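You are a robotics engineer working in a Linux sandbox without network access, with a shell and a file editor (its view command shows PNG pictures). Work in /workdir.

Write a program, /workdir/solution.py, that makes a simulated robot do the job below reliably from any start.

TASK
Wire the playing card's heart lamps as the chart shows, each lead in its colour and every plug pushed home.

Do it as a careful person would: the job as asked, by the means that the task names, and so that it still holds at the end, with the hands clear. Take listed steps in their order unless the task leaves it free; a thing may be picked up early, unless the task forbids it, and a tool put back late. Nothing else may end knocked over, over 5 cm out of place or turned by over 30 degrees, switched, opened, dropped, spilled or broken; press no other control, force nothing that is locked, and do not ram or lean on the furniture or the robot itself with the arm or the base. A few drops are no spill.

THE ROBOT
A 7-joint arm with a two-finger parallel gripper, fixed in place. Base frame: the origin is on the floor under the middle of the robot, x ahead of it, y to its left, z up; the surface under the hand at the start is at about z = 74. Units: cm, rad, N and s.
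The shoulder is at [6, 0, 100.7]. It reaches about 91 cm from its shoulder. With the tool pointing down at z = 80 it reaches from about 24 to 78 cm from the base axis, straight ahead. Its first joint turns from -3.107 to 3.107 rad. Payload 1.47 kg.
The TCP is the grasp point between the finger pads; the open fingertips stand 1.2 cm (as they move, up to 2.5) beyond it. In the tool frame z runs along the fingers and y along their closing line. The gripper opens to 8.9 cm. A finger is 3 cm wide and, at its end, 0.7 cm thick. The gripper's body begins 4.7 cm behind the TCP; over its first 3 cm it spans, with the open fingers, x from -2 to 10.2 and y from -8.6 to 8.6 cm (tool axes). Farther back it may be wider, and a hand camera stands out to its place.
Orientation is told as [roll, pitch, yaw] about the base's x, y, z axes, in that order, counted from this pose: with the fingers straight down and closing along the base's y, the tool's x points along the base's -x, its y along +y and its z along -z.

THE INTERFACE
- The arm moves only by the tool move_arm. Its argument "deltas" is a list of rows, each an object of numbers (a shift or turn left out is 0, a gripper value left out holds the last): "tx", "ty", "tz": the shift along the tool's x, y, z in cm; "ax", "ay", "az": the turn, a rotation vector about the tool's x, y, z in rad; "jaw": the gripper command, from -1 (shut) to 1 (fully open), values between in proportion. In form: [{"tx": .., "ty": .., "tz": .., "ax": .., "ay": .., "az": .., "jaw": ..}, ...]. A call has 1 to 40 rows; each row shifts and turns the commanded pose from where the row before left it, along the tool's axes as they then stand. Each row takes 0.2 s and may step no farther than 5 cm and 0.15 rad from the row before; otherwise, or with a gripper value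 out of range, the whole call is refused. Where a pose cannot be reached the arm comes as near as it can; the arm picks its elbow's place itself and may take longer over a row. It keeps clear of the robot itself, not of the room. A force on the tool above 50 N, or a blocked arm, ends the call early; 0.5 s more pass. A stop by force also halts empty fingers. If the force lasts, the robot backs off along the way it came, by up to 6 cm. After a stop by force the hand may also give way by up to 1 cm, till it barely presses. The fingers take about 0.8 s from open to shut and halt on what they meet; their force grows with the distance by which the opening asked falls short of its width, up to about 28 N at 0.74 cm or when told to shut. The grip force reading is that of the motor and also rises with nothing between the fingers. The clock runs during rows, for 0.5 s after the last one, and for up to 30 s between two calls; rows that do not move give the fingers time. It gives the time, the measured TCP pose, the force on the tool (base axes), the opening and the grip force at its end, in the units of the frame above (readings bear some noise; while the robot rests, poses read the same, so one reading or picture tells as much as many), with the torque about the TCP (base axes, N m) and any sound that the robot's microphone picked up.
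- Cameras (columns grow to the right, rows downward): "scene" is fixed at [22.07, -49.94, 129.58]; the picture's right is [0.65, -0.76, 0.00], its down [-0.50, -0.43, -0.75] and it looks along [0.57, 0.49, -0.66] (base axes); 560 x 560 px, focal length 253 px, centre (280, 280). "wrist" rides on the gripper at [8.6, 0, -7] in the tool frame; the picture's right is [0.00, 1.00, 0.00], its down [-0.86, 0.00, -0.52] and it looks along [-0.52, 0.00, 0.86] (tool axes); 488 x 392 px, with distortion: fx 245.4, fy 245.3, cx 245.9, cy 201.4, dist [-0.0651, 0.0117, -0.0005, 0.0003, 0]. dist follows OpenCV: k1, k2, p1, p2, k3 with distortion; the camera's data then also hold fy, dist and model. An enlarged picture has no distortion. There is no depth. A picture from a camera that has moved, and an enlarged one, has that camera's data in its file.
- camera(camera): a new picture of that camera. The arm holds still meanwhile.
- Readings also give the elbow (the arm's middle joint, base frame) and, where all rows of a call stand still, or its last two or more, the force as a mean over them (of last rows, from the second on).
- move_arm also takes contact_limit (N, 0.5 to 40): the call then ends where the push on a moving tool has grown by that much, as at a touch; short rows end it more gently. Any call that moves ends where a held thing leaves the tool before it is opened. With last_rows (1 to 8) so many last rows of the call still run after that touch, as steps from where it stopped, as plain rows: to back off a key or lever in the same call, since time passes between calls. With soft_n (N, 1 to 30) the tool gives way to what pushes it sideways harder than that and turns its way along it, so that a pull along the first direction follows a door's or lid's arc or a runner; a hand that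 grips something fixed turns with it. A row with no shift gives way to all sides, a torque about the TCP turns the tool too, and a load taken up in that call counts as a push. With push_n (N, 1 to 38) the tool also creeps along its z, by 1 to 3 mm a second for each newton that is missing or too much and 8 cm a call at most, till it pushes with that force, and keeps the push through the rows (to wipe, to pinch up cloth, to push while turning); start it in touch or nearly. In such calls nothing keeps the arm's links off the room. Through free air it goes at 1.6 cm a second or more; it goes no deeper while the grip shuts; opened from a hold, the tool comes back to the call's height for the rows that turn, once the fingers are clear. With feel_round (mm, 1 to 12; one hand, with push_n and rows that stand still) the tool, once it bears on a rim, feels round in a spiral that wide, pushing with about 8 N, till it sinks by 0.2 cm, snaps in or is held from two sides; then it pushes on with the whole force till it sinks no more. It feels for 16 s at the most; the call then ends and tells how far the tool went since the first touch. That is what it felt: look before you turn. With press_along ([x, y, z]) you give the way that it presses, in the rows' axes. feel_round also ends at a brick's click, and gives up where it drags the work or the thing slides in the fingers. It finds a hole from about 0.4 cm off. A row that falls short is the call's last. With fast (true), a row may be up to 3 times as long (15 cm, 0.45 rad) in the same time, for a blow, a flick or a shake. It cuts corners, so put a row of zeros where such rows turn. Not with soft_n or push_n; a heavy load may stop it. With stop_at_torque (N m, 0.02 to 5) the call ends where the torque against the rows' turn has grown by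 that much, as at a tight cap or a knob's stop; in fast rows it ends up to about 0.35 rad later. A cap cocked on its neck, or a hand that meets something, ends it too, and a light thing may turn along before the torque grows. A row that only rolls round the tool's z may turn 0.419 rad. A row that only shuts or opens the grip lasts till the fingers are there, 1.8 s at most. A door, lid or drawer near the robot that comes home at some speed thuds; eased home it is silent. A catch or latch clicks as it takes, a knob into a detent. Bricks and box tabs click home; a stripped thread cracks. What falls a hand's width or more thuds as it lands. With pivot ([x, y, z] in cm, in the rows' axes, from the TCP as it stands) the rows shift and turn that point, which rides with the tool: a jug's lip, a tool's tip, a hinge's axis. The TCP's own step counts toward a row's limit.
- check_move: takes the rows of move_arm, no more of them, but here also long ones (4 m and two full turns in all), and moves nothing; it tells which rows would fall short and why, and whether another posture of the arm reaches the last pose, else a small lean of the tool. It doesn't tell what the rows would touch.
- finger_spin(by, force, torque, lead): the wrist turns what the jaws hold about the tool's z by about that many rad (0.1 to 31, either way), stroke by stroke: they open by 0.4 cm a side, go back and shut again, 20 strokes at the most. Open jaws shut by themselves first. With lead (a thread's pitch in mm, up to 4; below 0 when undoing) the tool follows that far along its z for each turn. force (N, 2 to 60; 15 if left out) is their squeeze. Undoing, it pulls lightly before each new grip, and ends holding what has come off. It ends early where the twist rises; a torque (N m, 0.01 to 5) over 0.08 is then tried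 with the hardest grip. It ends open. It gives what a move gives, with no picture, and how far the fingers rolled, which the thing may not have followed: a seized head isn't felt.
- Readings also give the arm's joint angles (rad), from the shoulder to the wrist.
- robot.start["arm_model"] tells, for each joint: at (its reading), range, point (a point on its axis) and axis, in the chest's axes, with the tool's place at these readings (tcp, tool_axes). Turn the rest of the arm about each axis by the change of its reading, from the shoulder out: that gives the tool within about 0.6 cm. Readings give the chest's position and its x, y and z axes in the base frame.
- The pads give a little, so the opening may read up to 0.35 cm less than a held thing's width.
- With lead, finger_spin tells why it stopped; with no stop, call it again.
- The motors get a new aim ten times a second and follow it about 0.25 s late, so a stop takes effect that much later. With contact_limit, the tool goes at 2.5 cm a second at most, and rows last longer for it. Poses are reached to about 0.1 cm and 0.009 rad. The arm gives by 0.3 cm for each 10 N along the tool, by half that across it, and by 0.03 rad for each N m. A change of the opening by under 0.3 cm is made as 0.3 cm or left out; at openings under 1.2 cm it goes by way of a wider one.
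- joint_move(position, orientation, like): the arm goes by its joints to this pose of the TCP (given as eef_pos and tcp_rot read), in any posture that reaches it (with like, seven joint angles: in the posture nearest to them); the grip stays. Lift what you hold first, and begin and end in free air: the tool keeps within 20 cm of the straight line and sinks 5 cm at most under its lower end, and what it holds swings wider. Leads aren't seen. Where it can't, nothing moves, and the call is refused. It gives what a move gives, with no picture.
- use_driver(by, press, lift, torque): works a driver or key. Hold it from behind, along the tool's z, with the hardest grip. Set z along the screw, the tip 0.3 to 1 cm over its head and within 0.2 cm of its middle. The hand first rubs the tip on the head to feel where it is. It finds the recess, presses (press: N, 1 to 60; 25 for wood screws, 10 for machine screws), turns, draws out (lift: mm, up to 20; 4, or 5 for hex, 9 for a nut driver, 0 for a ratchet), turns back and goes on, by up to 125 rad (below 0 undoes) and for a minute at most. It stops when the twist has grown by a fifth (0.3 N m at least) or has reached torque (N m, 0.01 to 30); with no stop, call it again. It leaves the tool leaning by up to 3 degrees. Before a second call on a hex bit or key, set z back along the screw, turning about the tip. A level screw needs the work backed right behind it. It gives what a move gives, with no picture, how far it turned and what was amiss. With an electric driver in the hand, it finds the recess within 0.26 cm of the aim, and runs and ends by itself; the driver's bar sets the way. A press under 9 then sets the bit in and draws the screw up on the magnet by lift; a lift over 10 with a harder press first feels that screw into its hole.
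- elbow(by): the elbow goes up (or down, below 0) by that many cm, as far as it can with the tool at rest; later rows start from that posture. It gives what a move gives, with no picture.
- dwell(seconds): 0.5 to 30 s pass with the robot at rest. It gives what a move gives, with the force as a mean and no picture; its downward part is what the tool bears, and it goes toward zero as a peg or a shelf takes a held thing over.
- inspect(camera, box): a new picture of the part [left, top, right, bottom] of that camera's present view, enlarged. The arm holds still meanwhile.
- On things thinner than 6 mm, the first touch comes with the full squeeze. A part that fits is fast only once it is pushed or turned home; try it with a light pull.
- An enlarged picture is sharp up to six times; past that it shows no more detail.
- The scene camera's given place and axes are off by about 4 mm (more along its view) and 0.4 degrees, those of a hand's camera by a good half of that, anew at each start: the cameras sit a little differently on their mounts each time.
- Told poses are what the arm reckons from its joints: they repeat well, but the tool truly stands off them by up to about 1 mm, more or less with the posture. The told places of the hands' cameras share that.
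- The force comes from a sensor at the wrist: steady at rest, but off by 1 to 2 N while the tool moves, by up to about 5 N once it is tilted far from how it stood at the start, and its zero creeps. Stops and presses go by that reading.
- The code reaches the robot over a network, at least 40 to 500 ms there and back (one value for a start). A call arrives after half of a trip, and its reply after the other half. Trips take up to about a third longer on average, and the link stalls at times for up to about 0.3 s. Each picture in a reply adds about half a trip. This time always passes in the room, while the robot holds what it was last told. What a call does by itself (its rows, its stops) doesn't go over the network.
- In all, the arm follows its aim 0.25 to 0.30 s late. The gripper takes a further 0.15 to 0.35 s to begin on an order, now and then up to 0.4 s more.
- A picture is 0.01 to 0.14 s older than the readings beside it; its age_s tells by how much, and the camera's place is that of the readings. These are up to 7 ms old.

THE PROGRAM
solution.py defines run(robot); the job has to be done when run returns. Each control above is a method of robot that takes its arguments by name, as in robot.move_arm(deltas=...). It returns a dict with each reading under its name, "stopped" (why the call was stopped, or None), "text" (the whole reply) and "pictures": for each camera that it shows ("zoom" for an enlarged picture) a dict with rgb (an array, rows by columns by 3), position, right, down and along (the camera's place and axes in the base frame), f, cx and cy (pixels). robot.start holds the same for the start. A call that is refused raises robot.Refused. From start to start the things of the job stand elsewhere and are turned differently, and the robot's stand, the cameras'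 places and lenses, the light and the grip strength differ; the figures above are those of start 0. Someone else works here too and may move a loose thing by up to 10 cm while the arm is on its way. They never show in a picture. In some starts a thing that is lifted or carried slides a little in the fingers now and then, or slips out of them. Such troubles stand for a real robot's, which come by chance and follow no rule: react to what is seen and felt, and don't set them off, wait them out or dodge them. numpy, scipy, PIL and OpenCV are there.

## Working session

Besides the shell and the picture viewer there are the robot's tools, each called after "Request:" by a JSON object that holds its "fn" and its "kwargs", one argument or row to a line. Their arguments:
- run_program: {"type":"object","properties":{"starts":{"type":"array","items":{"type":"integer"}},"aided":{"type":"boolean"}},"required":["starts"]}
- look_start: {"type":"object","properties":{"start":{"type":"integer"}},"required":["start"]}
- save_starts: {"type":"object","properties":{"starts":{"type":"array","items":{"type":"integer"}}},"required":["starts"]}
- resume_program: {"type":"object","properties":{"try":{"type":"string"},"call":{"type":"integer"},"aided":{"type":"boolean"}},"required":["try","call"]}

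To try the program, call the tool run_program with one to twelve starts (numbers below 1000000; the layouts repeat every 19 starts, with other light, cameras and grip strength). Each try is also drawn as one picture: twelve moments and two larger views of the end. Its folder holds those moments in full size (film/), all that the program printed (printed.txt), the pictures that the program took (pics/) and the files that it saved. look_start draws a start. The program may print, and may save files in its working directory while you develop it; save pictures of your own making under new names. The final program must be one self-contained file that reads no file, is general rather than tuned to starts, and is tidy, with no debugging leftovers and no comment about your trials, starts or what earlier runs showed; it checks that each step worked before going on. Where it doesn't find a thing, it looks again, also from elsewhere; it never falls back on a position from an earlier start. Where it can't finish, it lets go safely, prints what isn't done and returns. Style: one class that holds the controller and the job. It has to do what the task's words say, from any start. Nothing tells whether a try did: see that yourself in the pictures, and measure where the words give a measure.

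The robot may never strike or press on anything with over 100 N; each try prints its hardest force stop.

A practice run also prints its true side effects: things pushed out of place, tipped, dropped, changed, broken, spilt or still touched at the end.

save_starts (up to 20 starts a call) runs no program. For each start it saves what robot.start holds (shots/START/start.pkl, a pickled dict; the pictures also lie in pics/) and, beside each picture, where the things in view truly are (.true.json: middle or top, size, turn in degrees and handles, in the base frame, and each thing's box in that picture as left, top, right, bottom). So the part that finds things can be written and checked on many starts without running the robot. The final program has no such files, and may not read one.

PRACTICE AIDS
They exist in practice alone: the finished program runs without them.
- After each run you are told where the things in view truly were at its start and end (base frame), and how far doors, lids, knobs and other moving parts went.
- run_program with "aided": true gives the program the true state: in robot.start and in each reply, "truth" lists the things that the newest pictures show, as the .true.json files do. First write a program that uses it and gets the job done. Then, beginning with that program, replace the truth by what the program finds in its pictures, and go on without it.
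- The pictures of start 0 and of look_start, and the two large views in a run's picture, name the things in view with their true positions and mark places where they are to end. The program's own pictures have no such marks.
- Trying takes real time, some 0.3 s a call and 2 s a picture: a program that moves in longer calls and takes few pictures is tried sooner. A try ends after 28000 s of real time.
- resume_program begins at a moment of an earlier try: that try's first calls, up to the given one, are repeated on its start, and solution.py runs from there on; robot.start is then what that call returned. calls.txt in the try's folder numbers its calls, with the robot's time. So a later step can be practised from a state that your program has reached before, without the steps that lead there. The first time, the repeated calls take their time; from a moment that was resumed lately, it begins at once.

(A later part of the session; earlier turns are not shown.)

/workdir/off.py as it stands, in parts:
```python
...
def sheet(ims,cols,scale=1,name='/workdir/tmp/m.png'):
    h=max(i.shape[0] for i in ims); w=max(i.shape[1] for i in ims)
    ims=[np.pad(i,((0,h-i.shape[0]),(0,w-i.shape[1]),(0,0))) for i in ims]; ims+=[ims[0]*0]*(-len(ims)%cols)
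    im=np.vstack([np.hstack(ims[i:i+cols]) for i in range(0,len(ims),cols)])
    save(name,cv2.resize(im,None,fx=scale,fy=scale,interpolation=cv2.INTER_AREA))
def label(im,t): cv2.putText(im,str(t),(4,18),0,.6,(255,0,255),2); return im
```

Request:
{"fn": "run_program", "kwargs": {
  "starts": [102,103,104,105,106,107,108,109,110,111,113,114]
}}

```text
start 102: the program ran to its end; ended at 1203 s after 641 calls; force stops 0; side effects: none; picture: runs/054_start102/film.png
truly, at the start (base frame, cm): red lead middle [50.2, 25.6, 74.4]; red plug middle [60.8, 29.7, 74.6], turned -70.0 degrees; red plug middle [62.4, 25.5, 74.6], turned -70.0 degrees; blue lead middle [56.5, -22.4, 74.2]; blue plug middle [68.9, -21.0, 74.6], turned -101.0 degrees; blue plug middle [68.1, -25.3, 74.6], turned -101.0 degrees; green lead middle [66.3, -35.4, 74.2]; green plug middle [78.2, -32.2, 74.6], turned -85.0 degrees; green plug middle [78.5, -36.6, 74.6], turned -85.0 degrees; green lead middle [62.2, -51.6, 74.2]; green plug middle [71.9, -44.0, 74.6], turned -62.0 degrees; green plug middle [73.9, -47.8, 74.6], turned -62.0 degrees; green lead middle [61.1, 34.3, 74.2]; green plug middle [73.0, 31.1, 74.6], turned -95.0 degrees; green lead middle [59.2, 53.4, 74.2]; green plug middle [70.6, 48.7, 74.6], turned -122.0 degrees
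truly, at the end (base frame, cm): red lead middle [56.5, 12.2, 77.3]; red plug middle [55.0, 7.2, 76.0], turned -90.0 degrees; red plug middle [70.5, 6.6, 76.0], turned -90.0 degrees; blue lead middle [56.5, -6.2, 76.4]; blue plug middle [55.2, -1.7, 76.0], turned -90.0 degrees; blue plug middle [70.7, 3.0, 76.0], turned -89.0 degrees; green lead middle [53.5, -13.3, 76.2]; green plug middle [55.2, -9.7, 76.0], turned -90.0 degrees; green plug middle [70.7, -13.3, 76.0], turned -90.0 degrees; green lead middle [59.8, -5.4, 78.0]; green plug middle [70.7, -9.7, 76.0], turned -90.0 degrees; green plug middle [70.7, -0.6, 76.0], turned -90.0 degrees; green lead middle [47.5, 3.2, 74.6]; green plug middle [55.2, 19.3, 76.0], turned -90.0 degrees; green plug middle [55.2, -13.2, 76.0], turned -91.0 degrees; green lead middle [57.4, 14.8, 78.1]
green lead: 2 OUT to 3 IN
green lead: 3 OUT to 4 IN
green lead: 2 IN to 1 OUT
red lead: battery to controller POWER
blue lead: button to controller BUTTON
green lead: 1 IN to controller OUT

start 103: the program ran to its end; ended at 1386 s after 710 calls; force stops 0; side effects: none; picture: runs/054_start103/film.png
truly, at the start (base frame, cm): red lead middle [70.2, 33.8, 74.2]; red plug middle [78.1, 42.8, 74.6], turned -52.0 degrees; red plug middle [80.8, 39.4, 74.6], turned -52.0 degrees; blue lead middle [52.2, -22.6, 74.2]; blue plug middle [64.0, -19.2, 74.6], turned -84.0 degrees; blue plug middle [64.4, -23.6, 74.6], turned -84.0 degrees; green lead middle [69.3, -28.8, 74.2]; green lead middle [70.2, -36.4, 74.2]; green plug middle [82.5, -37.0, 74.6], turned -103.0 degrees; green plug middle [81.5, -41.3, 74.6], turned -103.0 degrees; green lead middle [55.0, 26.4, 74.3]; green plug middle [65.6, 30.9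, 74.6], turned -63.0 degrees; green plug middle [67.6, 27.0, 74.6], turned -63.0 degrees; green lead middle [49.1, 42.0, 74.2]; green plug middle [58.8, 49.6, 74.6], turned -62.0 degrees; green plug middle [60.8, 45.8, 74.6], turned -62.0 degrees
truly, at the end (base frame, cm): red lead middle [54.6, 11.6, 76.3]; red plug middle [70.5, 6.6, 76.0], turned -90.0 degrees; red plug middle [55.0, 7.2, 76.0], turned -90.0 degrees; blue lead middle [58.2, 4.2, 78.1]; blue plug middle [70.7, 3.0, 76.0], turned -90.0 degrees; blue plug middle [55.2, -1.7, 76.0], turned -90.0 degrees; green lead middle [55.1, -17.3, 75.0]; green plug middle [55.2, -9.7, 76.0], turned -90.0 degrees; green plug middle [70.7, -13.3, 76.0], turned -90.0 degrees; green lead middle [59.5, -5.2, 76.9]; green plug middle [70.7, -9.7, 76.0], turned -90.0 degrees; green plug middle [70.7, -0.6, 76.0], turned -90.0 degrees; green lead middle [55.4, 23.7, 75.1]; green plug middle [70.7, 19.3, 76.0], turned -90.0 degrees; green plug middle [55.2, 15.7, 76.0], turned -90.0 degrees; green lead middle [47.3, 3.0, 74.7]
green lead: 2 OUT to 3 IN
green lead: 3 OUT to 4 IN
green lead: 2 IN to 1 OUT
red lead: battery to controller POWER
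blue lead: button to controller BUTTON
green lead: 1 IN to controller OUT

start 104: the program ran to its end; ended at 1377 s after 708 calls; force stops 0; side effects: none; picture: runs/054_start104/film.png
truly, at the start (base frame, cm): red lead middle [53.3, 28.0, 74.3]; red plug middle [65.4, 31.4, 74.6], turned -84.0 degrees; red plug middle [64.5, 28.0, 74.6], turned -76.0 degrees; blue lead middle [61.0, -30.9, 74.2]; blue plug middle [73.6, -31.6, 74.6], turned -117.0 degrees; blue plug middle [71.6, -35.6, 74.6], turned -117.0 degrees; green lead middle [60.0, -39.6, 74.3]; green plug middle [70.5, -42.7, 74.6], turned -95.0 degrees; green lead middle [63.3, -46.2, 74.3]; green plug middle [74.4, -50.6, 74.6], turned -123.0 degrees; green plug middle [72.7, -54.6, 74.6], turned -123.0 degrees; green lead middle [61.5, 22.6, 74.3]; green plug middle [73.6, 21.3, 74.6], turned -104.0 degrees; green plug middle [72.8, 17.3, 74.6], turned -109.0 degrees; green lead middle [64.9, 42.1, 74.2]; green plug middle [77.2, 42.2, 74.6], turned -100.0 degrees
truly, at the end (base frame, cm): red lead middle [54.4, -0.1, 76.2]; red plug middle [55.0, -2.8, 76.0], turned -90.0 degrees; red plug middle [70.5, -3.4, 76.0], turned -90.0 degrees; blue lead middle [56.2, -14.7, 76.7]; blue plug middle [55.2, -11.7, 76.0], turned -90.0 degrees; blue plug middle [70.7, -7.0, 76.0], turned -90.0 degrees; green lead middle [53.4, -24.8, 75.7]; green plug middle [55.2, -19.7, 76.0], turned -90.0 degrees; green plug middle [70.7, -23.3, 76.0], turned -90.0 degrees; green lead middle [59.6, -15.3, 77.6]; green plug middle [70.7, -19.7, 76.0], turned -90.0 degrees; green plug middle [70.7, -10.6, 76.0], turned -90.0 degrees; green lead middle [47.3, -6.9, 74.6]; green plug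 middle [55.2, 9.3, 76.0], turned -90.0 degrees; green plug middle [55.2, -23.3, 76.0], turned -90.0 degrees; green lead middle [54.7, 12.7, 75.6]
green lead: 2 OUT to 3 IN
green lead: 3 OUT to 4 IN
green lead: 2 IN to 1 OUT
red lead: battery to controller POWER
blue lead: button to controller BUTTON
green lead: 1 IN to controller OUT

start 105: the program ran to its end; ended at 1286 s after 755 calls; force stops 0; side effects: none; picture: runs/054_start105/film.png
truly, at the start (base frame, cm): red lead middle [71.9, 29.3, 74.3]; red plug middle [83.7, 27.7, 74.6], turned -103.0 degrees; red plug middle [82.5, 23.6, 74.6], turned -108.0 degrees; blue lead middle [57.2, -31.7, 74.2]; blue plug middle [69.6, -30.4, 74.6], turned -102.0 degrees; green lead middle [71.6, -37.5, 74.2]; green plug middle [81.8, -30.4, 74.6], turned -68.0 degrees; green plug middle [83.4, -34.5, 74.6], turned -68.0 degrees; green lead middle [63.0, -53.2, 74.2]; green plug middle [73.2, -46.3, 74.6], turned -66.0 degrees; green plug middle [75.0, -50.4, 74.6], turned -66.0 degrees; green lead middle [49.2, 16.2, 74.2]; green plug middle [60.3, 20.4, 74.6], turned -72.0 degrees; green plug middle [61.7, 16.2, 74.6], turned -72.0 degrees; green lead middle [68.8, 36.9, 74.4]; green plug middle [80.2, 42.1, 74.6], turned -77.0 degrees
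truly, at the end (base frame, cm): red lead middle [54.6, 1.6, 76.3]; red plug middle [70.5, -3.4, 76.0], turned -90.0 degrees; red plug middle [55.0, -2.8, 76.0], turned -90.0 degrees; blue lead middle [56.3, -14.9, 76.6]; blue plug middle [55.2, -11.7, 76.0], turned -90.0 degrees; blue plug middle [70.7, -7.0, 76.0], turned -90.0 degrees; green lead middle [54.1, -26.0, 75.6]; green plug middle [55.2, -19.7, 76.0], turned -90.0 degrees; green plug middle [70.7, -23.3, 76.0], turned -90.0 degrees; green lead middle [59.6, -15.4, 77.6]; green plug middle [70.7, -19.7, 76.0], turned -90.0 degrees; green plug middle [70.7, -10.6, 76.0], turned -90.0 degrees; green lead middle [48.7, -6.3, 74.8]; green plug middle [55.2, -23.3, 76.0], turned -90.0 degrees; green plug middle [55.2, 9.3, 76.0], turned -89.0 degrees; green lead middle [56.1, 12.6, 75.2]
green lead: 2 OUT to 3 IN
green lead: 3 OUT to 4 IN
green lead: 2 IN to 1 OUT
red lead: battery to controller POWER
blue lead: button to controller BUTTON
green lead: 1 IN to controller OUT

start 106: the program ran to its end; ended at 1534 s after 726 calls; force stops 0; side effects: none; picture: runs/054_start106/film.png
truly, at the start (base frame, cm): red lead middle [49.1, 33.8, 74.2]; red plug middle [61.0, 31.8, 74.6], turned -110.0 degrees; red plug middle [59.5, 27.7, 74.6], turned -110.0 degrees; blue lead middle [56.8, -31.5, 74.4]; blue plug middle [68.8, -30.9, 74.6], turned -102.0 degrees; blue plug middle [68.7, -35.7, 74.6], turned -97.0 degrees; green lead middle [67.3, -34.7, 74.2]; green plug middle [79.2, -38.0, 74.6], turned -115.0 degrees; green plug middle [77.3, -42.0, 74.6], turned -115.0 degrees; green lead middle [61.4, -47.7, 74.2]; green plug middle [73.5, -49.4, 74.6], turned -108.0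 degrees; green plug middle [72.2, -53.6, 74.6], turned -108.0 degrees; green lead middle [66.5, 22.7, 74.3]; green plug middle [79.0, 21.3, 74.6], turned -120.0 degrees; green plug middle [76.8, 17.5, 74.6], turned -120.0 degrees; green lead middle [67.4, 26.8, 74.2]
truly, at the end (base frame, cm): red lead middle [55.5, 2.5, 76.5]; red plug middle [70.5, -3.4, 76.0], turned -90.0 degrees; red plug middle [55.0, -2.8, 76.0], turned -90.0 degrees; blue lead middle [53.8, -12.4, 76.3]; blue plug middle [70.7, -7.0, 76.0], turned -90.0 degrees; blue plug middle [55.2, -11.7, 76.0], turned -90.0 degrees; green lead middle [59.7, -13.8, 77.3]; green plug middle [70.7, -10.6, 76.0], turned 90.0 degrees; green plug middle [70.7, -19.7, 76.0], turned -90.0 degrees; green lead middle [54.5, -25.6, 77.3]; green plug middle [55.2, -19.7, 76.0], turned -90.0 degrees; green plug middle [70.7, -23.3, 76.0], turned -90.0 degrees; green lead middle [47.4, -7.4, 74.8]; green plug middle [55.2, 9.3, 76.0], turned -90.0 degrees; green plug middle [55.2, -23.3, 76.0], turned -90.0 degrees; green lead middle [54.6, 12.7, 75.6]
green lead: 2 OUT to 3 IN
green lead: 3 OUT to 4 IN
green lead: 2 IN to 1 OUT
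red lead: battery to controller POWER
button: the fingers did not close on a cable; trying again
blue lead: button to controller BUTTON
green lead: 1 IN to controller OUT

start 107: the program ran to its end; ended at 1253 s after 731 calls; force stops 0; side effects: none; picture: runs/054_start107/film.png
truly, at the start (base frame, cm): red lead middle [61.9, 24.7, 74.2]; red plug middle [73.8, 26.0, 74.6], turned -94.0 degrees; red plug middle [73.5, 21.6, 74.6], turned -94.0 degrees; blue lead middle [49.3, -38.3, 74.3]; blue plug middle [61.7, -37.9, 74.6], turned -99.0 degrees; blue plug middle [60.9, -42.3, 74.6], turned -97.0 degrees; green lead middle [64.0, -42.7, 74.2]; green plug middle [76.3, -43.4, 74.6], turned -83.0 degrees; green lead middle [60.4, -50.5, 74.2]; green plug middle [72.6, -48.7, 74.6], turned -92.0 degrees; green plug middle [72.5, -53.1, 74.6], turned -92.0 degrees; green lead middle [48.2, 11.2, 74.2]; green plug middle [59.8, 15.3, 74.6], turned -81.0 degrees; green plug middle [60.5, 10.9, 74.6], turned -81.0 degrees; green lead middle [61.4, 33.0, 74.2]; green plug middle [72.2, 38.8, 74.6], turned -72.0 degrees
truly, at the end (base frame, cm): red lead middle [55.5, -2.4, 76.5]; red plug middle [70.5, -8.4, 76.0], turned -90.0 degrees; red plug middle [55.0, -7.8, 76.0], turned -90.0 degrees; blue lead middle [54.9, -18.3, 76.0]; blue plug middle [55.2, -16.7, 76.0], turned -90.0 degrees; blue plug middle [70.7, -12.0, 76.0], turned -90.0 degrees; green lead middle [59.6, -20.1, 77.4]; green plug middle [70.7, -24.7, 76.0], turned -90.0 degrees; green plug middle [70.7, -15.6, 76.0], turned -90.0 degrees; green lead middle [54.9, -31.9, 75.6]; green plug middle [55.2, -24.7, 76.0], turned -90.0 degrees; green plug middle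 [70.7, -28.3, 76.0], turned -90.0 degrees; green lead middle [48.1, -12.6, 75.2]; green plug middle [55.2, -28.3, 76.0], turned -90.0 degrees; green plug middle [55.2, 4.3, 76.0], turned 93.0 degrees; green lead middle [54.8, 7.9, 75.6]
green lead: 2 OUT to 3 IN
green lead: 3 OUT to 4 IN
green lead: 2 IN to 1 OUT
red lead: battery to controller POWER
blue lead: button to controller BUTTON
green lead: 1 IN to controller OUT

start 108: the program ran to its end; ended at 1167 s after 662 calls; force stops 0; side effects: none; picture: runs/054_start108/film.png
truly, at the start (base frame, cm): red lead middle [53.8, 27.2, 74.3]; red plug middle [65.4, 31.1, 74.6], turned -79.0 degrees; red plug middle [65.4, 27.8, 74.6], turned -83.0 degrees; blue lead middle [71.5, -32.2, 74.2]; blue plug middle [84.0, -31.5, 74.6], turned -106.0 degrees; blue plug middle [82.9, -35.7, 74.6], turned -106.0 degrees; green lead middle [53.2, -45.3, 74.2]; green plug middle [64.6, -40.7, 74.6], turned -78.0 degrees; green plug middle [65.5, -45.0, 74.6], turned -78.0 degrees; green lead middle [50.8, -53.3, 74.2]; green lead middle [61.2, 23.8, 74.2]; green plug middle [73.3, 25.6, 74.6], turned -89.0 degrees; green plug middle [73.2, 21.3, 74.6], turned -91.0 degrees; green lead middle [71.5, 32.8, 74.2]; green plug middle [81.9, 34.4, 74.6], turned -66.0 degrees; green plug middle [83.8, 30.4, 74.6], turned -66.0 degrees
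truly, at the end (base frame, cm): red lead middle [55.6, 2.7, 76.5]; red plug middle [70.5, -3.4, 76.1], turned -90.0 degrees; red plug middle [55.0, -2.8, 76.0], turned -90.0 degrees; blue lead middle [55.9, -14.0, 76.6]; blue plug middle [55.2, -11.7, 76.0], turned -90.0 degrees; blue plug middle [70.7, -7.0, 76.0], turned -90.0 degrees; green lead middle [54.8, -26.7, 75.6]; green plug middle [55.2, -19.7, 76.0], turned -90.0 degrees; green plug middle [70.7, -23.3, 76.0], turned -90.0 degrees; green lead middle [59.6, -15.3, 77.7]; green plug middle [70.7, -19.7, 76.0], turned -90.0 degrees; green plug middle [70.7, -10.6, 76.0], turned -90.0 degrees; green lead middle [47.4, -6.9, 74.7]; green plug middle [55.2, 9.3, 76.0], turned -90.0 degrees; green plug middle [55.2, -23.3, 76.0], turned -90.0 degrees; green lead middle [56.2, 14.1, 75.0]
green lead: 2 OUT to 3 IN
green lead: 3 OUT to 4 IN
green lead: 2 IN to 1 OUT
red lead: battery to controller POWER
blue lead: button to controller BUTTON
green lead: 1 IN to controller OUT

start 109: the program ran to its end; ended at 1310 s after 684 calls; force stops 0; side effects: none; picture: runs/054_start109/film.png
truly, at the start (base frame, cm): red lead middle [69.2, 38.0, 74.2]; red plug middle [81.3, 37.8, 74.6], turned -101.0 degrees; blue lead middle [57.4, -26.9, 74.2]; blue plug middle [69.7, -26.4, 74.6], turned -98.0 degrees; blue plug middle [69.1, -30.8, 74.6], turned -98.0 degrees; green lead middle [69.9, -35.9, 74.2]; green plug middle [81.8, -39.1, 74.6], turned -120.0 degrees; green plug middle [79.6, -42.9, 74.6], turned -120.0 degrees; green lead middle [49.5, -37.4, 74.2]; green lead middle [68.2, 34.0, 74.3]; green lead middle [61.8, 39.0, 74.4]; green plug middle [72.5, 45.3, 74.6],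 turned -70.0 degrees; green plug middle [73.9, 41.1, 74.6], turned -71.0 degrees
truly, at the end (base frame, cm): red lead middle [55.3, 7.4, 76.5]; red plug middle [70.5, 1.6, 76.0], turned -90.0 degrees; red plug middle [55.0, 2.2, 76.0], turned -90.0 degrees; blue lead middle [56.0, -9.2, 76.5]; blue plug middle [55.2, -6.7, 76.0], turned -90.0 degrees; blue plug middle [70.7, -2.0, 76.0], turned -90.0 degrees; green lead middle [60.0, -10.7, 77.5]; green plug middle [70.7, -14.7, 76.0], turned -90.0 degrees; green plug middle [70.7, -5.6, 76.0], turned -90.0 degrees; green lead middle [54.2, -21.0, 75.7]; green plug middle [55.2, -14.7, 76.0], turned -90.0 degrees; green plug middle [70.7, -18.3, 76.0], turned -90.0 degrees; green lead middle [47.2, -2.1, 74.7]; green plug middle [55.2, 14.3, 76.0], turned -90.0 degrees; green plug middle [55.2, -18.3, 76.0], turned -90.0 degrees; green lead middle [54.5, 17.6, 75.6]
green lead: 2 OUT to 3 IN
green lead: 3 OUT to 4 IN
green lead: 2 IN to 1 OUT
red lead: battery to controller POWER
blue lead: button to controller BUTTON
green lead: 1 IN to controller OUT

start 110: the program ran to its end; ended at 1178 s after 662 calls; force stops 0; side effects: none; picture: runs/054_start110/film.png
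truly, at the start (base frame, cm): red lead middle [50.0, 32.0, 74.2]; red plug middle [62.0, 31.4, 74.6], turned -102.0 degrees; red plug middle [61.0, 27.1, 74.6], turned -103.0 degrees; blue lead middle [69.0, -44.5, 74.2]; blue plug middle [77.9, -36.0, 74.6], turned -57.0 degrees; blue plug middle [80.3, -39.7, 74.6], turned -57.0 degrees; green lead middle [56.7, -32.8, 74.2]; green plug middle [68.8, -30.2, 74.6], turned -88.0 degrees; green plug middle [68.9, -34.6, 74.6], turned -88.0 degrees; green lead middle [48.3, -55.9, 74.2]; green lead middle [67.4, 29.7, 74.2]; green plug middle [79.2, 26.1, 74.6], turned -117.0 degrees; green plug middle [77.1, 22.1, 74.6], turned -117.0 degrees; green lead middle [70.1, 40.4, 74.2]; green plug middle [82.4, 39.5, 74.6], turned -104.0 degrees; green plug middle [81.3, 35.3, 74.6], turned -104.0 degrees
truly, at the end (base frame, cm): red lead middle [55.3, 2.4, 76.5]; red plug middle [70.5, -3.4, 76.0], turned -90.0 degrees; red plug middle [55.0, -2.8, 76.0], turned -90.0 degrees; blue lead middle [55.1, -13.5, 76.4]; blue plug middle [55.2, -11.7, 76.0], turned -90.0 degrees; blue plug middle [70.7, -7.0, 76.0], turned -90.0 degrees; green lead middle [54.7, -26.6, 75.6]; green plug middle [55.2, -19.7, 76.0], turned -90.0 degrees; green plug middle [70.7, -23.3, 76.0], turned -90.0 degrees; green lead middle [59.6, -15.1, 77.4]; green plug middle [70.7, -19.7, 76.0], turned -90.0 degrees; green plug middle [70.7, -10.6, 76.0], turned -90.0 degrees; green lead middle [48.7, -7.1, 74.7]; green plug middle [55.2, -23.3, 76.0], turned -90.0 degrees; green plug middle [55.2, 9.3, 76.0], turned -90.0 degrees; green lead middle [54.7, 12.8, 75.6]
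green lead: 2 OUT to 3 IN
green lead: 3 OUT to 4 IN
green lead: 2 IN to 1 OUT
red lead: battery to controller POWER
blue lead: button to controller BUTTON
green lead: 1 IN to controller OUT

start 111: the program ran to its end; ended at 1112 s after 640 calls; force stops 0; side effects: none; picture: runs/054_start111/film.png
truly, at the start (base frame, cm): red lead middle [49.1, 30.1, 74.2]; red plug middle [60.9, 32.6, 74.6], turned -88.0 degrees; red plug middle [61.1, 28.2, 74.6], turned -88.0 degrees; blue lead middle [70.0, -41.7, 74.2]; green lead middle [51.5, -38.5, 74.2]; green plug middle [63.1, -34.4, 74.6], turned -81.0 degrees; green plug middle [63.9, -38.7, 74.6], turned -81.0 degrees; green lead middle [54.5, -57.7, 74.2]; green plug middle [65.1, -51.5, 74.6], turned -70.0 degrees; green plug middle [66.6, -55.7, 74.6], turned -70.0 degrees; green lead middle [53.1, 20.7, 74.2]; green plug middle [65.3, 19.0, 74.6], turned -108.0 degrees; green plug middle [63.9, 14.9, 74.6], turned -107.0 degrees; green lead middle [63.6, 45.3, 74.2]; green plug middle [75.6, 42.5, 74.6], turned -113.0 degrees; green plug middle [73.9, 38.5, 74.6], turned -113.0 degrees
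truly, at the end (base frame, cm): red lead middle [55.5, 2.5, 76.6]; red plug middle [70.5, -3.4, 76.0], turned -90.0 degrees; red plug middle [55.0, -2.8, 76.0], turned -90.0 degrees; blue lead middle [55.1, -13.5, 76.3]; blue plug middle [55.2, -11.7, 76.0], turned -90.0 degrees; blue plug middle [70.7, -7.0, 76.0], turned -90.0 degrees; green lead middle [54.8, -26.7, 75.6]; green plug middle [55.2, -19.7, 76.0], turned -90.0 degrees; green plug middle [70.7, -23.3, 76.0], turned -90.0 degrees; green lead middle [59.6, -15.1, 77.4]; green plug middle [70.7, -19.7, 76.0], turned -90.0 degrees; green plug middle [70.7, -10.6, 76.0], turned -90.0 degrees; green lead middle [48.2, -7.0, 75.0]; green plug middle [55.2, -23.3, 76.0], turned -90.0 degrees; green plug middle [55.2, 9.3, 76.0], turned 91.0 degrees; green lead middle [54.7, 12.8, 75.7]
green lead: 2 OUT to 3 IN
green lead: 3 OUT to 4 IN
green lead: 2 IN to 1 OUT
red lead: battery to controller POWER
blue lead: button to controller BUTTON
green lead: 1 IN to controller OUT

start 113: the program ran to its end; ended at 1496 s after 855 calls; force stops 0; side effects: none; picture: runs/054_start113/film.png
truly, at the start (base frame, cm): red lead middle [51.7, 35.0, 74.5]; red plug middle [62.1, 41.3, 74.6], turned -68.0 degrees; red plug middle [63.4, 37.4, 74.6], turned -68.0 degrees; blue lead middle [48.6, -24.2, 74.2]; blue plug middle [60.1, -19.8, 74.6], turned -79.0 degrees; blue plug middle [60.9, -24.1, 74.6], turned -79.0 degrees; green lead middle [67.4, -36.8, 74.2]; green plug middle [77.9, -31.1, 74.6], turned -64.0 degrees; green plug middle [79.8, -35.0, 74.6], turned -64.0 degrees; green lead middle [54.7, -50.9, 74.2]; green plug middle [64.2, -43.1, 74.6], turned -61.0 degrees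; green plug middle [66.4, -46.9, 74.6], turned -61.0 degrees; green lead middle [53.8, 32.9, 74.3]; green plug middle [66.2, 32.1, 74.6], turned -105.0 degrees; green plug middle [64.9, 28.0, 74.6], turned -103.0 degrees; green lead middle [72.3, 37.9, 74.2]
truly, at the end (base frame, cm): red lead middle [55.2, 12.3, 76.7]; red plug middle [70.5, 6.6, 76.0], turned -90.0 degrees; red plug middle [55.0, 7.2, 76.0], turned -90.0 degrees; blue lead middle [58.3, 4.7, 77.8]; blue plug middle [70.7, 3.0, 76.0], turned -90.0 degrees; blue plug middle [55.2, -1.7, 76.0], turned -90.0 degrees; green lead middle [54.2, -16.0, 75.6]; green plug middle [55.2, -9.7, 76.0], turned -90.0 degrees; green plug middle [70.7, -13.3, 76.0], turned -90.0 degrees; green lead middle [59.7, -5.3, 77.2]; green plug middle [70.7, -9.7, 76.0], turned -90.0 degrees; green plug middle [70.7, -0.6, 76.0], turned -90.0 degrees; green lead middle [47.3, 3.5, 74.7]; green plug middle [55.2, 19.3, 76.0], turned -90.0 degrees; green plug middle [55.2, -13.3, 76.0], turned -90.0 degrees; green lead middle [56.2, 22.5, 75.4]
green lead: 2 OUT to 3 IN
green lead: 3 OUT to 4 IN
1 OUT: the plug sits askew in the fingers; trying again
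green lead: 2 IN to 1 OUT
red lead: battery to controller POWER
blue lead: button to controller BUTTON
green lead: 1 IN to controller OUT
2 OUT: the plug stands out by 0.06 cm; pushing it home

start 114: the program ran to its end; ended at 1198 s after 702 calls; force stops 0; side effects: none; picture: runs/054_start114/film.png
truly, at the start (base frame, cm): red lead middle [64.6, 31.9, 74.2]; red plug middle [76.5, 29.9, 74.6], turned -110.0 degrees; red plug middle [75.0, 25.8, 74.6], turned -110.0 degrees; blue lead middle [69.3, -31.5, 74.5]; green lead middle [50.8, -34.2, 74.3]; green plug middle [63.2, -33.7, 74.6], turned -102.0 degrees; green plug middle [62.4, -38.2, 74.6], turned -98.0 degrees; green lead middle [63.2, -39.9, 74.2]; green plug middle [74.1, -45.5, 74.6], turned -127.0 degrees; green plug middle [71.5, -49.0, 74.6], turned -127.0 degrees; green lead middle [52.3, 17.4, 74.2]; green plug middle [64.0, 19.6, 74.6], turned -82.0 degrees; green plug middle [64.7, 15.2, 74.6], turned -82.0 degrees; green lead middle [66.5, 42.3, 74.2]; green plug middle [78.3, 38.8, 74.6], turned -117.0 degrees; green plug middle [76.3, 34.8, 74.6], turned -117.0 degrees
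truly, at the end (base frame, cm): red lead middle [55.4, 2.5, 76.5]; red plug middle [70.5, -3.4, 76.1], turned -90.0 degrees; red plug middle [55.0, -2.8, 76.0], turned -90.0 degrees; blue lead middle [54.7, -13.3, 76.0]; blue plug middle [55.2, -11.7, 76.0], turned -90.0 degrees; blue plug middle [70.7, -7.0, 76.0], turned -90.0 degrees; green lead middle [53.7, -22.1, 78.0]; green plug middle [55.2, -19.7, 76.0], turned -90.0 degrees; green plug middle [70.7, -23.3, 76.0], turned -90.0 degrees; green lead middle [60.4, -18.2, 77.9]; green plug middle [70.7, -19.7, 76.0], turned -90.0 degrees; green plug middle [70.7, -10.6, 76.0], turned -90.0 degrees; green lead middle [48.7, -6.4, 74.8]; green plug middle [55.2, -23.3, 76.0], turned -90.0 degrees; green plug middle [55.2, 9.3, 76.0], turned -90.0 degrees; green lead middle [54.6, 12.7, 75.6]
green lead: 2 OUT to 3 IN
green lead: 3 OUT to 4 IN
green lead: 2 IN to 1 OUT
red lead: battery to controller POWER
blue lead: button to controller BUTTON
green lead: 1 IN to controller OUT
controller BUTTON: the plug stands out by 0.06 cm; pushing it home
```

```bash
cd /workdir && cmp solution.py final_054.py && echo same && ls runs | grep 054 && cat zv.py && tail -30 runs/054_start102/calls.txt && ls runs/054_start102 runs/054_start102/film
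```

```text
same
054_start102
054_start103
054_start104
054_start105
054_start106
054_start107
054_start108
054_start109
054_start110
054_start111
054_start113
054_start114
# zv.py rundir cols scale callnumbers... (the picture taken at or last before each call)
from off import *
d=sys.argv[1]; ims=[]
F=sorted(glob.glob(f'runs/{d}/pics/*_zoom.png'),key=lambda f:int(f.split('/')[-1].split('_')[0]))
C=np.array([int(l.split()[0]) for l in open(f'runs/{d}/calls.txt') if 'inspect' in l])
for n in sys.argv[4:]:
    i=np.searchsorted(C,int(n),'right')-1
    im=cv2.imread(F[i])[...,::-1]; ims.append(label((255*(im/255.)**0.75).astype(np.uint8).copy(),C[i]))
sheet(ims,int(sys.argv[2]),float(sys.argv[3]))
612 1176.9 s joint_move
613 1177.1 s inspect
614 1178.3 s joint_move
615 1178.5 s inspect
616 1180.1 s joint_move
617 1180.3 s inspect
618 1182.1 s joint_move
619 1182.4 s inspect
620 1184.0 s joint_move
621 1184.2 s inspect
622 1185.5 s joint_move
623 1185.7 s inspect
624 1188.6 s joint_move
625 1188.8 s inspect
626 1190.5 s joint_move
627 1190.7 s inspect
628 1192.1 s joint_move
629 1192.4 s inspect
630 1193.7 s joint_move
631 1193.8 s inspect
632 1195.4 s joint_move
633 1195.5 s inspect
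634 1196.8 s joint_move
635 1196.9 s inspect
636 1199.4 s joint_move
637 1199.6 s inspect
638 1199.9 s inspect
639 1202.0 s joint_move
640 1202.2 s inspect
641 1202.4 s inspect
runs/054_start102:
calls.txt
film
film.png
pics
printed.txt
solution.py

runs/054_start102/film:
00_0s.png
01_42s.png
02_80s.png
03_135s.png
04_191s.png
05_271s.png
06_422s.png
07_586s.png
08_761s.png
09_890s.png
10_1048s.png
11_1203s.png
```

```bash
cd /workdir && tail -15 runs/054_start102/printed.txt; N=$(grep inspect runs/054_start102/calls.txt | tail -16 | awk '{print $1}'); python3 zv.py 054_start102 4 0.5 $N; python3 -c "
from PIL import Image; print(Image.open('tmp/m.png').size)"
```

```text
green lead: 2 OUT to 3 IN
green lead: 3 OUT to 4 IN
green lead: 2 IN to 1 OUT
red lead: battery to controller POWER
blue lead: button to controller BUTTON
green lead: 1 IN to controller OUT
(976, 784)
```

View /workdir/tmp/m.png

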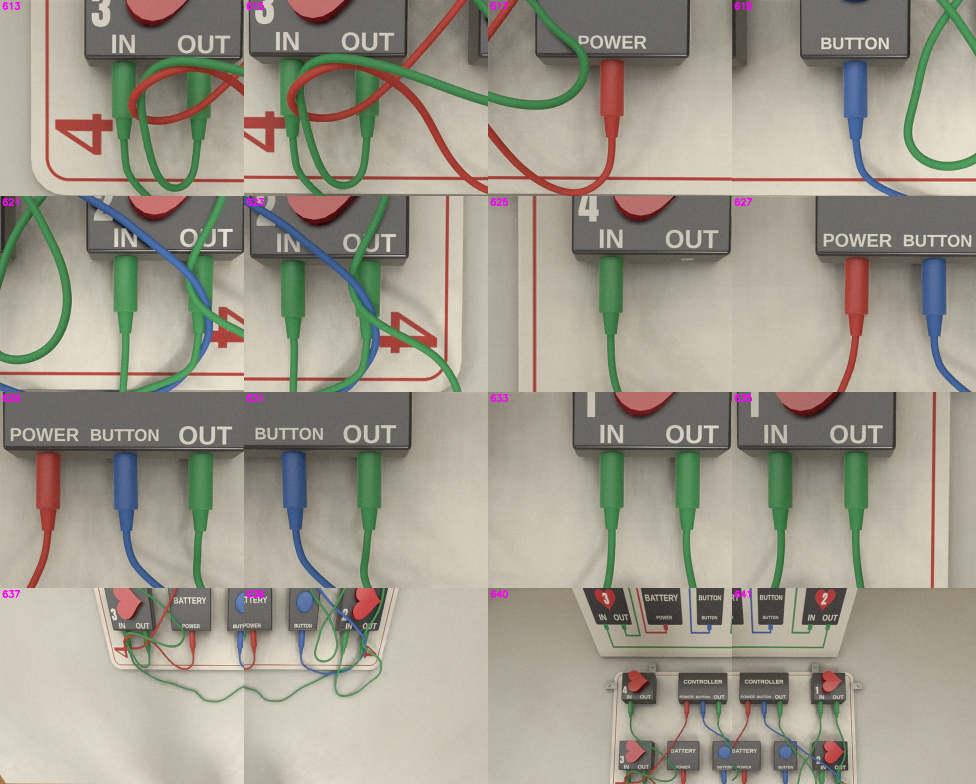

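```bash
cd /workdir && cat > endchk.py <<'E'
from off import *
import re
starts=[int(a) for a in sys.argv[2:]]
ims=[]
for s in starts:
    d=f'054_start{s}'
    F=sorted(glob.glob(f'runs/{d}/pics/*_zoom.png'),key=lambda f:int(f.split('/')[-1].split('_')[0]))
    L=[l.split() for l in open(f'runs/{d}/calls.txt')]
    print(s,len(F),[l[-1] for l in L[-34:]].count('inspect'),[l[-1] for l in L[-34:]].count('move_arm'))
    last=F[-16:]
    for k in (0,1,5,6):
        im=cv2.imread(last[k])[...,::-1]
        ims.append(label((255*(im/255.)**0.75).astype(np.uint8).copy(),f'{s}:{k}'))
sheet(ims,4,0.6)
import shutil; shutil.copy('tmp/m.png',f'tmp/{sys.argv[1]}.png')
E
python3 endchk.py eA 103 104 105 106; python3 endchk.py eB 107 108 109 110; python3 endchk.py eC 111 113 114; for s in 103 104 105 106 107 108 109 110 111 113 114; do echo "== $s"; cat runs/054_start$s/printed.txt; done
```

```text
103 223 17 2
104 223 17 2
105 239 17 2
106 232 17 2
107 232 17 2
108 213 17 2
109 218 17 2
110 211 17 2
111 207 17 2
113 271 18 0
114 227 18 0
== 103
green lead: 2 OUT to 3 IN
green lead: 3 OUT to 4 IN
green lead: 2 IN to 1 OUT
red lead: battery to controller POWER
blue lead: button to controller BUTTON
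green lead: 1 IN to controller OUT
== 104
green lead: 2 OUT to 3 IN
green lead: 3 OUT to 4 IN
green lead: 2 IN to 1 OUT
red lead: battery to controller POWER
blue lead: button to controller BUTTON
green lead: 1 IN to controller OUT
== 105
green lead: 2 OUT to 3 IN
green lead: 3 OUT to 4 IN
green lead: 2 IN to 1 OUT
red lead: battery to controller POWER
blue lead: button to controller BUTTON
green lead: 1 IN to controller OUT
== 106
green lead: 2 OUT to 3 IN
green lead: 3 OUT to 4 IN
green lead: 2 IN to 1 OUT
red lead: battery to controller POWER
button: the fingers did not close on a cable; trying again
blue lead: button to controller BUTTON
green lead: 1 IN to controller OUT
== 107
green lead: 2 OUT to 3 IN
green lead: 3 OUT to 4 IN
green lead: 2 IN to 1 OUT
red lead: battery to controller POWER
blue lead: button to controller BUTTON
green lead: 1 IN to controller OUT
== 108
green lead: 2 OUT to 3 IN
green lead: 3 OUT to 4 IN
green lead: 2 IN to 1 OUT
red lead: battery to controller POWER
blue lead: button to controller BUTTON
green lead: 1 IN to controller OUT
== 109
green lead: 2 OUT to 3 IN
green lead: 3 OUT to 4 IN
green lead: 2 IN to 1 OUT
red lead: battery to controller POWER
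blue lead: button to controller BUTTON
green lead: 1 IN to controller OUT
== 110
green lead: 2 OUT to 3 IN
green lead: 3 OUT to 4 IN
green lead: 2 IN to 1 OUT
red lead: battery to controller POWER
blue lead: button to controller BUTTON
green lead: 1 IN to controller OUT
== 111
green lead: 2 OUT to 3 IN
green lead: 3 OUT to 4 IN
green lead: 2 IN to 1 OUT
red lead: battery to controller POWER
blue lead: button to controller BUTTON
green lead: 1 IN to controller OUT
== 113
green lead: 2 OUT to 3 IN
green lead: 3 OUT to 4 IN
1 OUT: the plug sits askew in the fingers; trying again
green lead: 2 IN to 1 OUT
red lead: battery to controller POWER
blue lead: button to controller BUTTON
green lead: 1 IN to controller OUT
2 OUT: the plug stands out by 0.06 cm; pushing it home
== 114
green lead: 2 OUT to 3 IN
green lead: 3 OUT to 4 IN
green lead: 2 IN to 1 OUT
red lead: battery to controller POWER
blue lead: button to controller BUTTON
green lead: 1 IN to controller OUT
controller BUTTON: the plug stands out by 0.06 cm; pushing it home
```

View /workdir/tmp/eA.png

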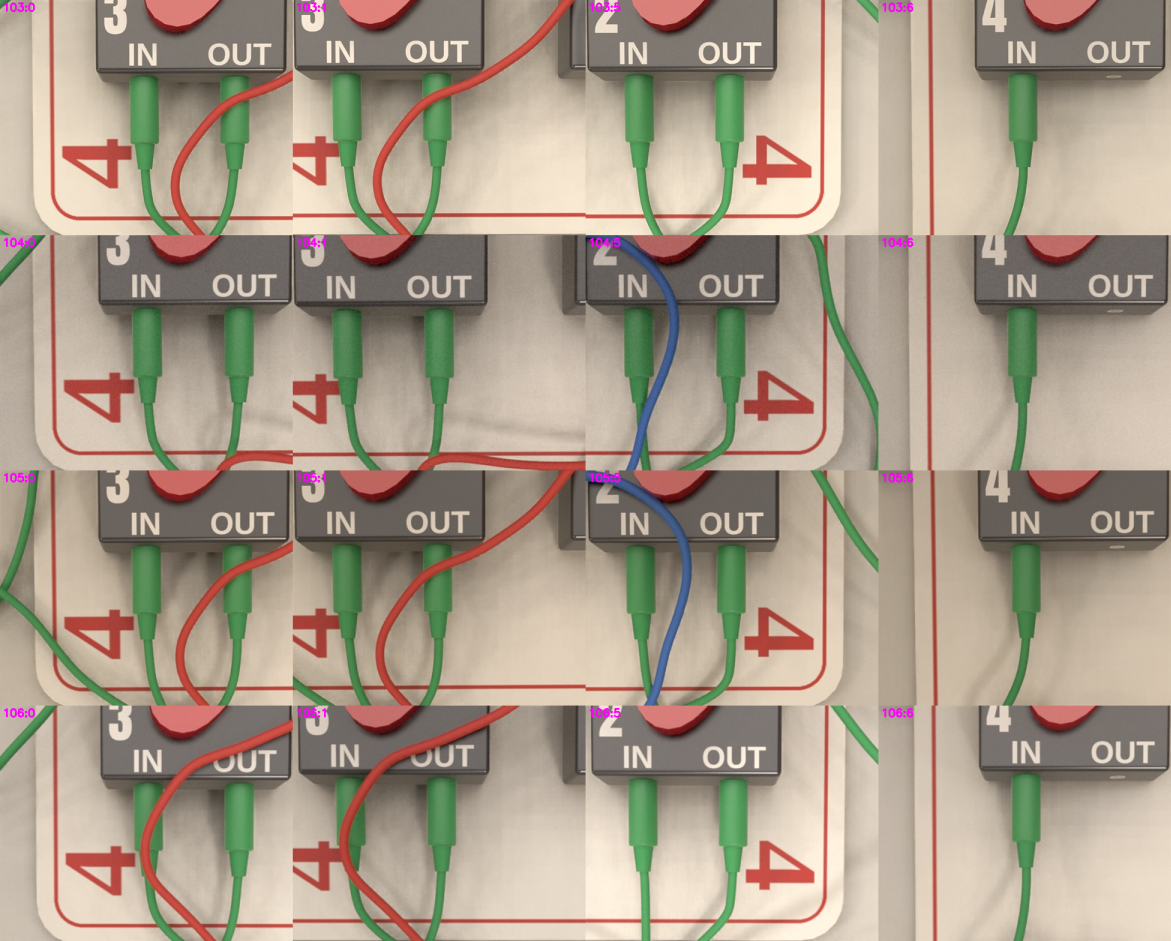

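View /workdir/tmp/eB.png

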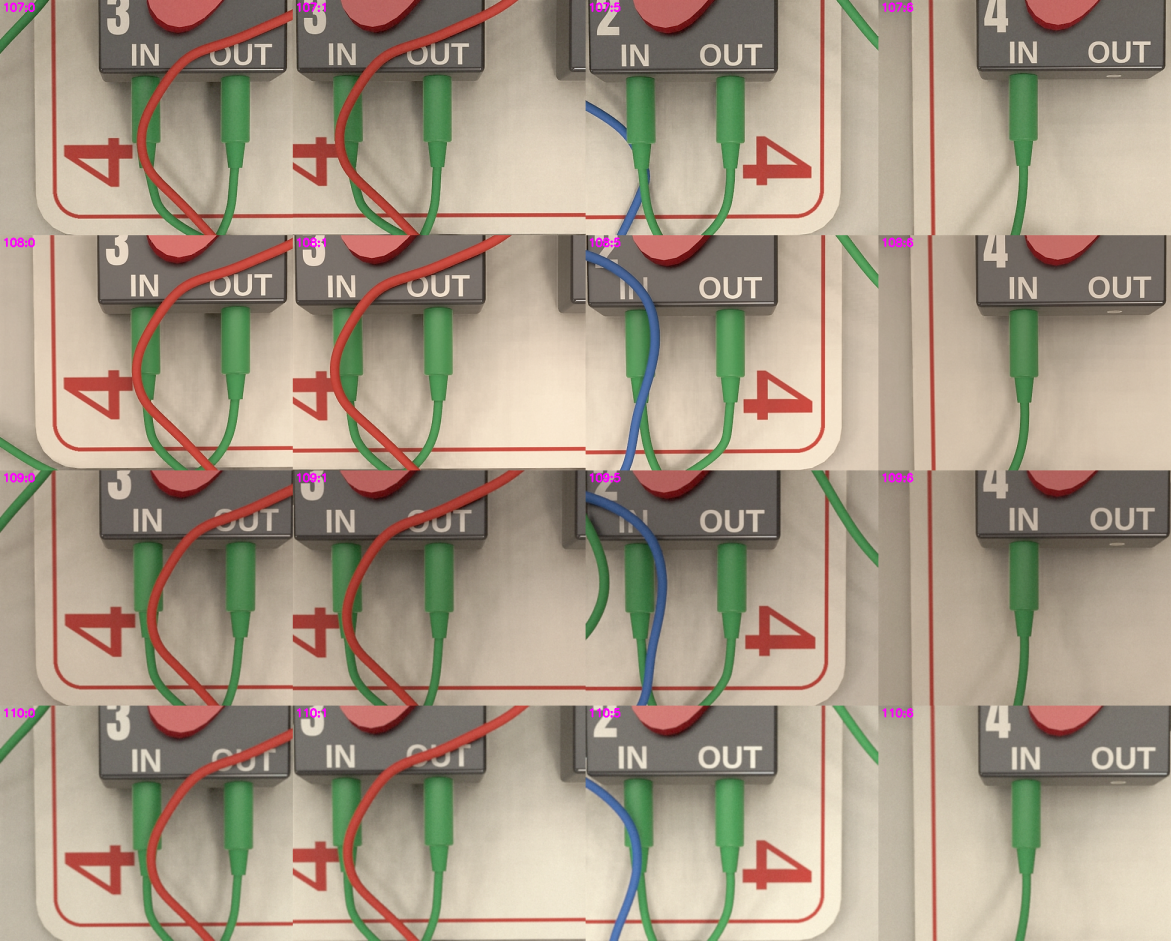

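View /workdir/tmp/eC.png

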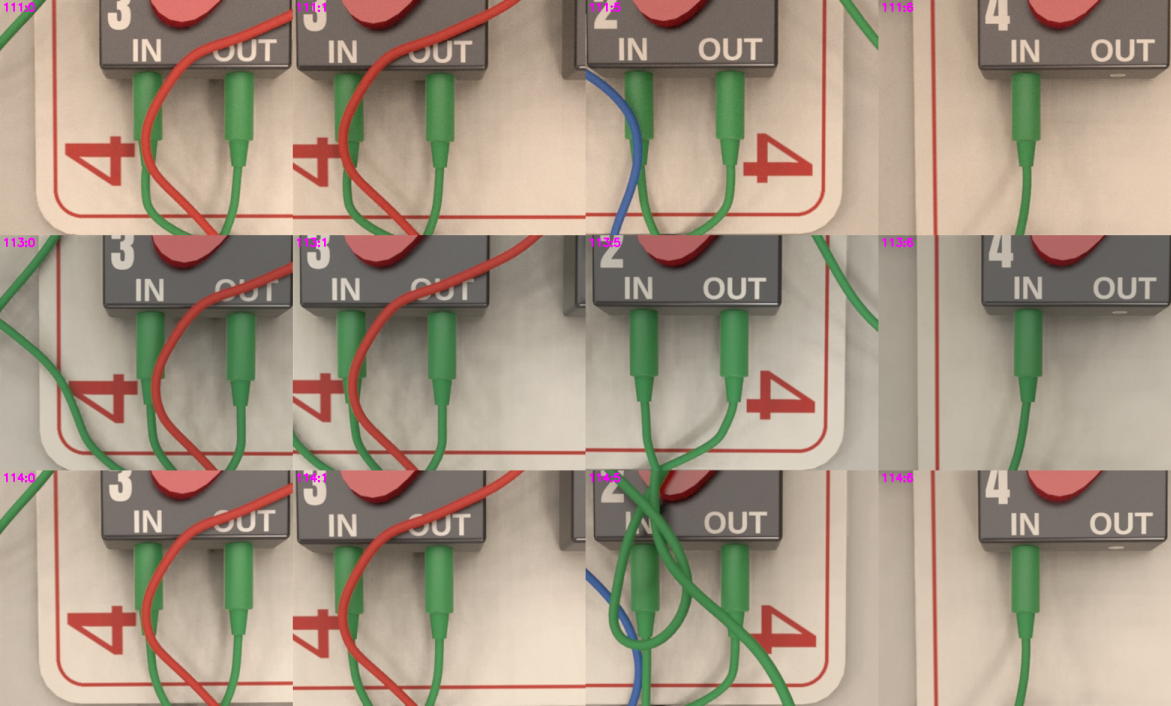

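```bash
cd /workdir && python3 -m py_compile solution.py && echo compiled && for s in 102 114; do cmp solution.py runs/054_start$s/solution.py && echo "same as tried in $s"; done; grep -nE "open\(|imwrite|pickle|truth|\.save\(|import " solution.py; grep -c "^class " solution.py; sed -n 1,45p solution.py
```

```text
compiled
same as tried in 102
same as tried in 114
5:from types import SimpleNamespace as Item
7:import cv2
8:import numpy as np
9:from scipy import ndimage, optimize
10:from scipy.spatial.transform import Rotation
1
"""Wire the heart lamps of the playing card as its chart shows.

Lengths are in cm, angles in rad, forces in N, and places in the robot's base frame.
"""
from types import SimpleNamespace as Item

import cv2
import numpy as np
from scipy import ndimage, optimize
from scipy.spatial.transform import Rotation


class CardWirer:
    """Controller and job: finds the card and the leads and plugs each lead in at both ends."""

    # The chart: each lead's colour and the two sockets that it joins, in working order.
    CHART = (('green', '2 OUT', '3 IN'), ('green', '3 OUT', '4 IN'), ('green', '2 IN', '1 OUT'),
             ('red', 'battery', 'controller POWER'), ('blue', 'button', 'controller BUTTON'),
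             ('green', '1 IN', 'controller OUT'))

    # The card in its own frame: the origin is on the table under the middle of the front
    # modules' socket faces, x points into the sockets and y to the left.
    SOCKETS = {'3 IN': (0, 16.2), '3 OUT': (0, 12.6), 'battery': (0, 4.2), 'button': (0, -4.7),
               '2 IN': (0, -12.6), '2 OUT': (0, -16.2), '4 IN': (15.6, 16.2),
               'controller POWER': (15.6, 3.6), 'controller BUTTON': (15.6, 0),
               'controller OUT': (15.6, -3.6), '1 IN': (15.6, -12.6), '1 OUT': (15.6, -16.2)}
    MODULES = ((0, 14.4, 6.8), (0, 4.2, 6.8), (0, -4.7, 4.8), (0, -14.4, 6.8),
               (15.6, 14.4, 6.8), (15.6, 0, 10.8), (15.6, -14.4, 6.8))     # face x, y, width
    MODULE_DEPTH, MODULE_TOP, SOCKET_HEIGHT = 6.2, 3.6, 2.0
    CARD_X, CARD_Y, CARD_TOP = (-6.6, 23.4), 21.0, 0.6
    RING = {'red': 0.36, 'green': 0.26, 'blue': 0.26}       # radius of the ring round a socket

    # A lead. A plug's place is the middle of its body; its axis points towards its pin.
    CABLE, BODY, RADIUS, BOOT = 40.0, 2.8, 0.58, 1.2
    BIGHT = 7.0                 # the length that a towed cable takes up in turning round a finger
    PIN = {'red': 1.0, 'green': 1.4, 'blue': 1.4}
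    PIN_RADIUS = {'red': 0.275, 'green': 0.175, 'blue': 0.175}
    CHANNEL = {'red': 0, 'green': 1, 'blue': 2}
    TINT = {'red': 0.5, 'green': 0.24, 'blue': 0.33}        # its channel's lead over the others

    # The robot.
    FINGER = 2.54               # fingertips beyond the TCP when they hold a plug
    EYE = np.array([8.57, 0.0, -6.99])      # the wrist camera as built, in the tool's axes
    VIEW = np.array([[0, 1, 0], [-0.856, 0, -0.517], [-0.517, 0, 0.856]])   # right, down, along
    WRIST_LIMIT = 2.95          # the last joint is kept this side of its stop
```

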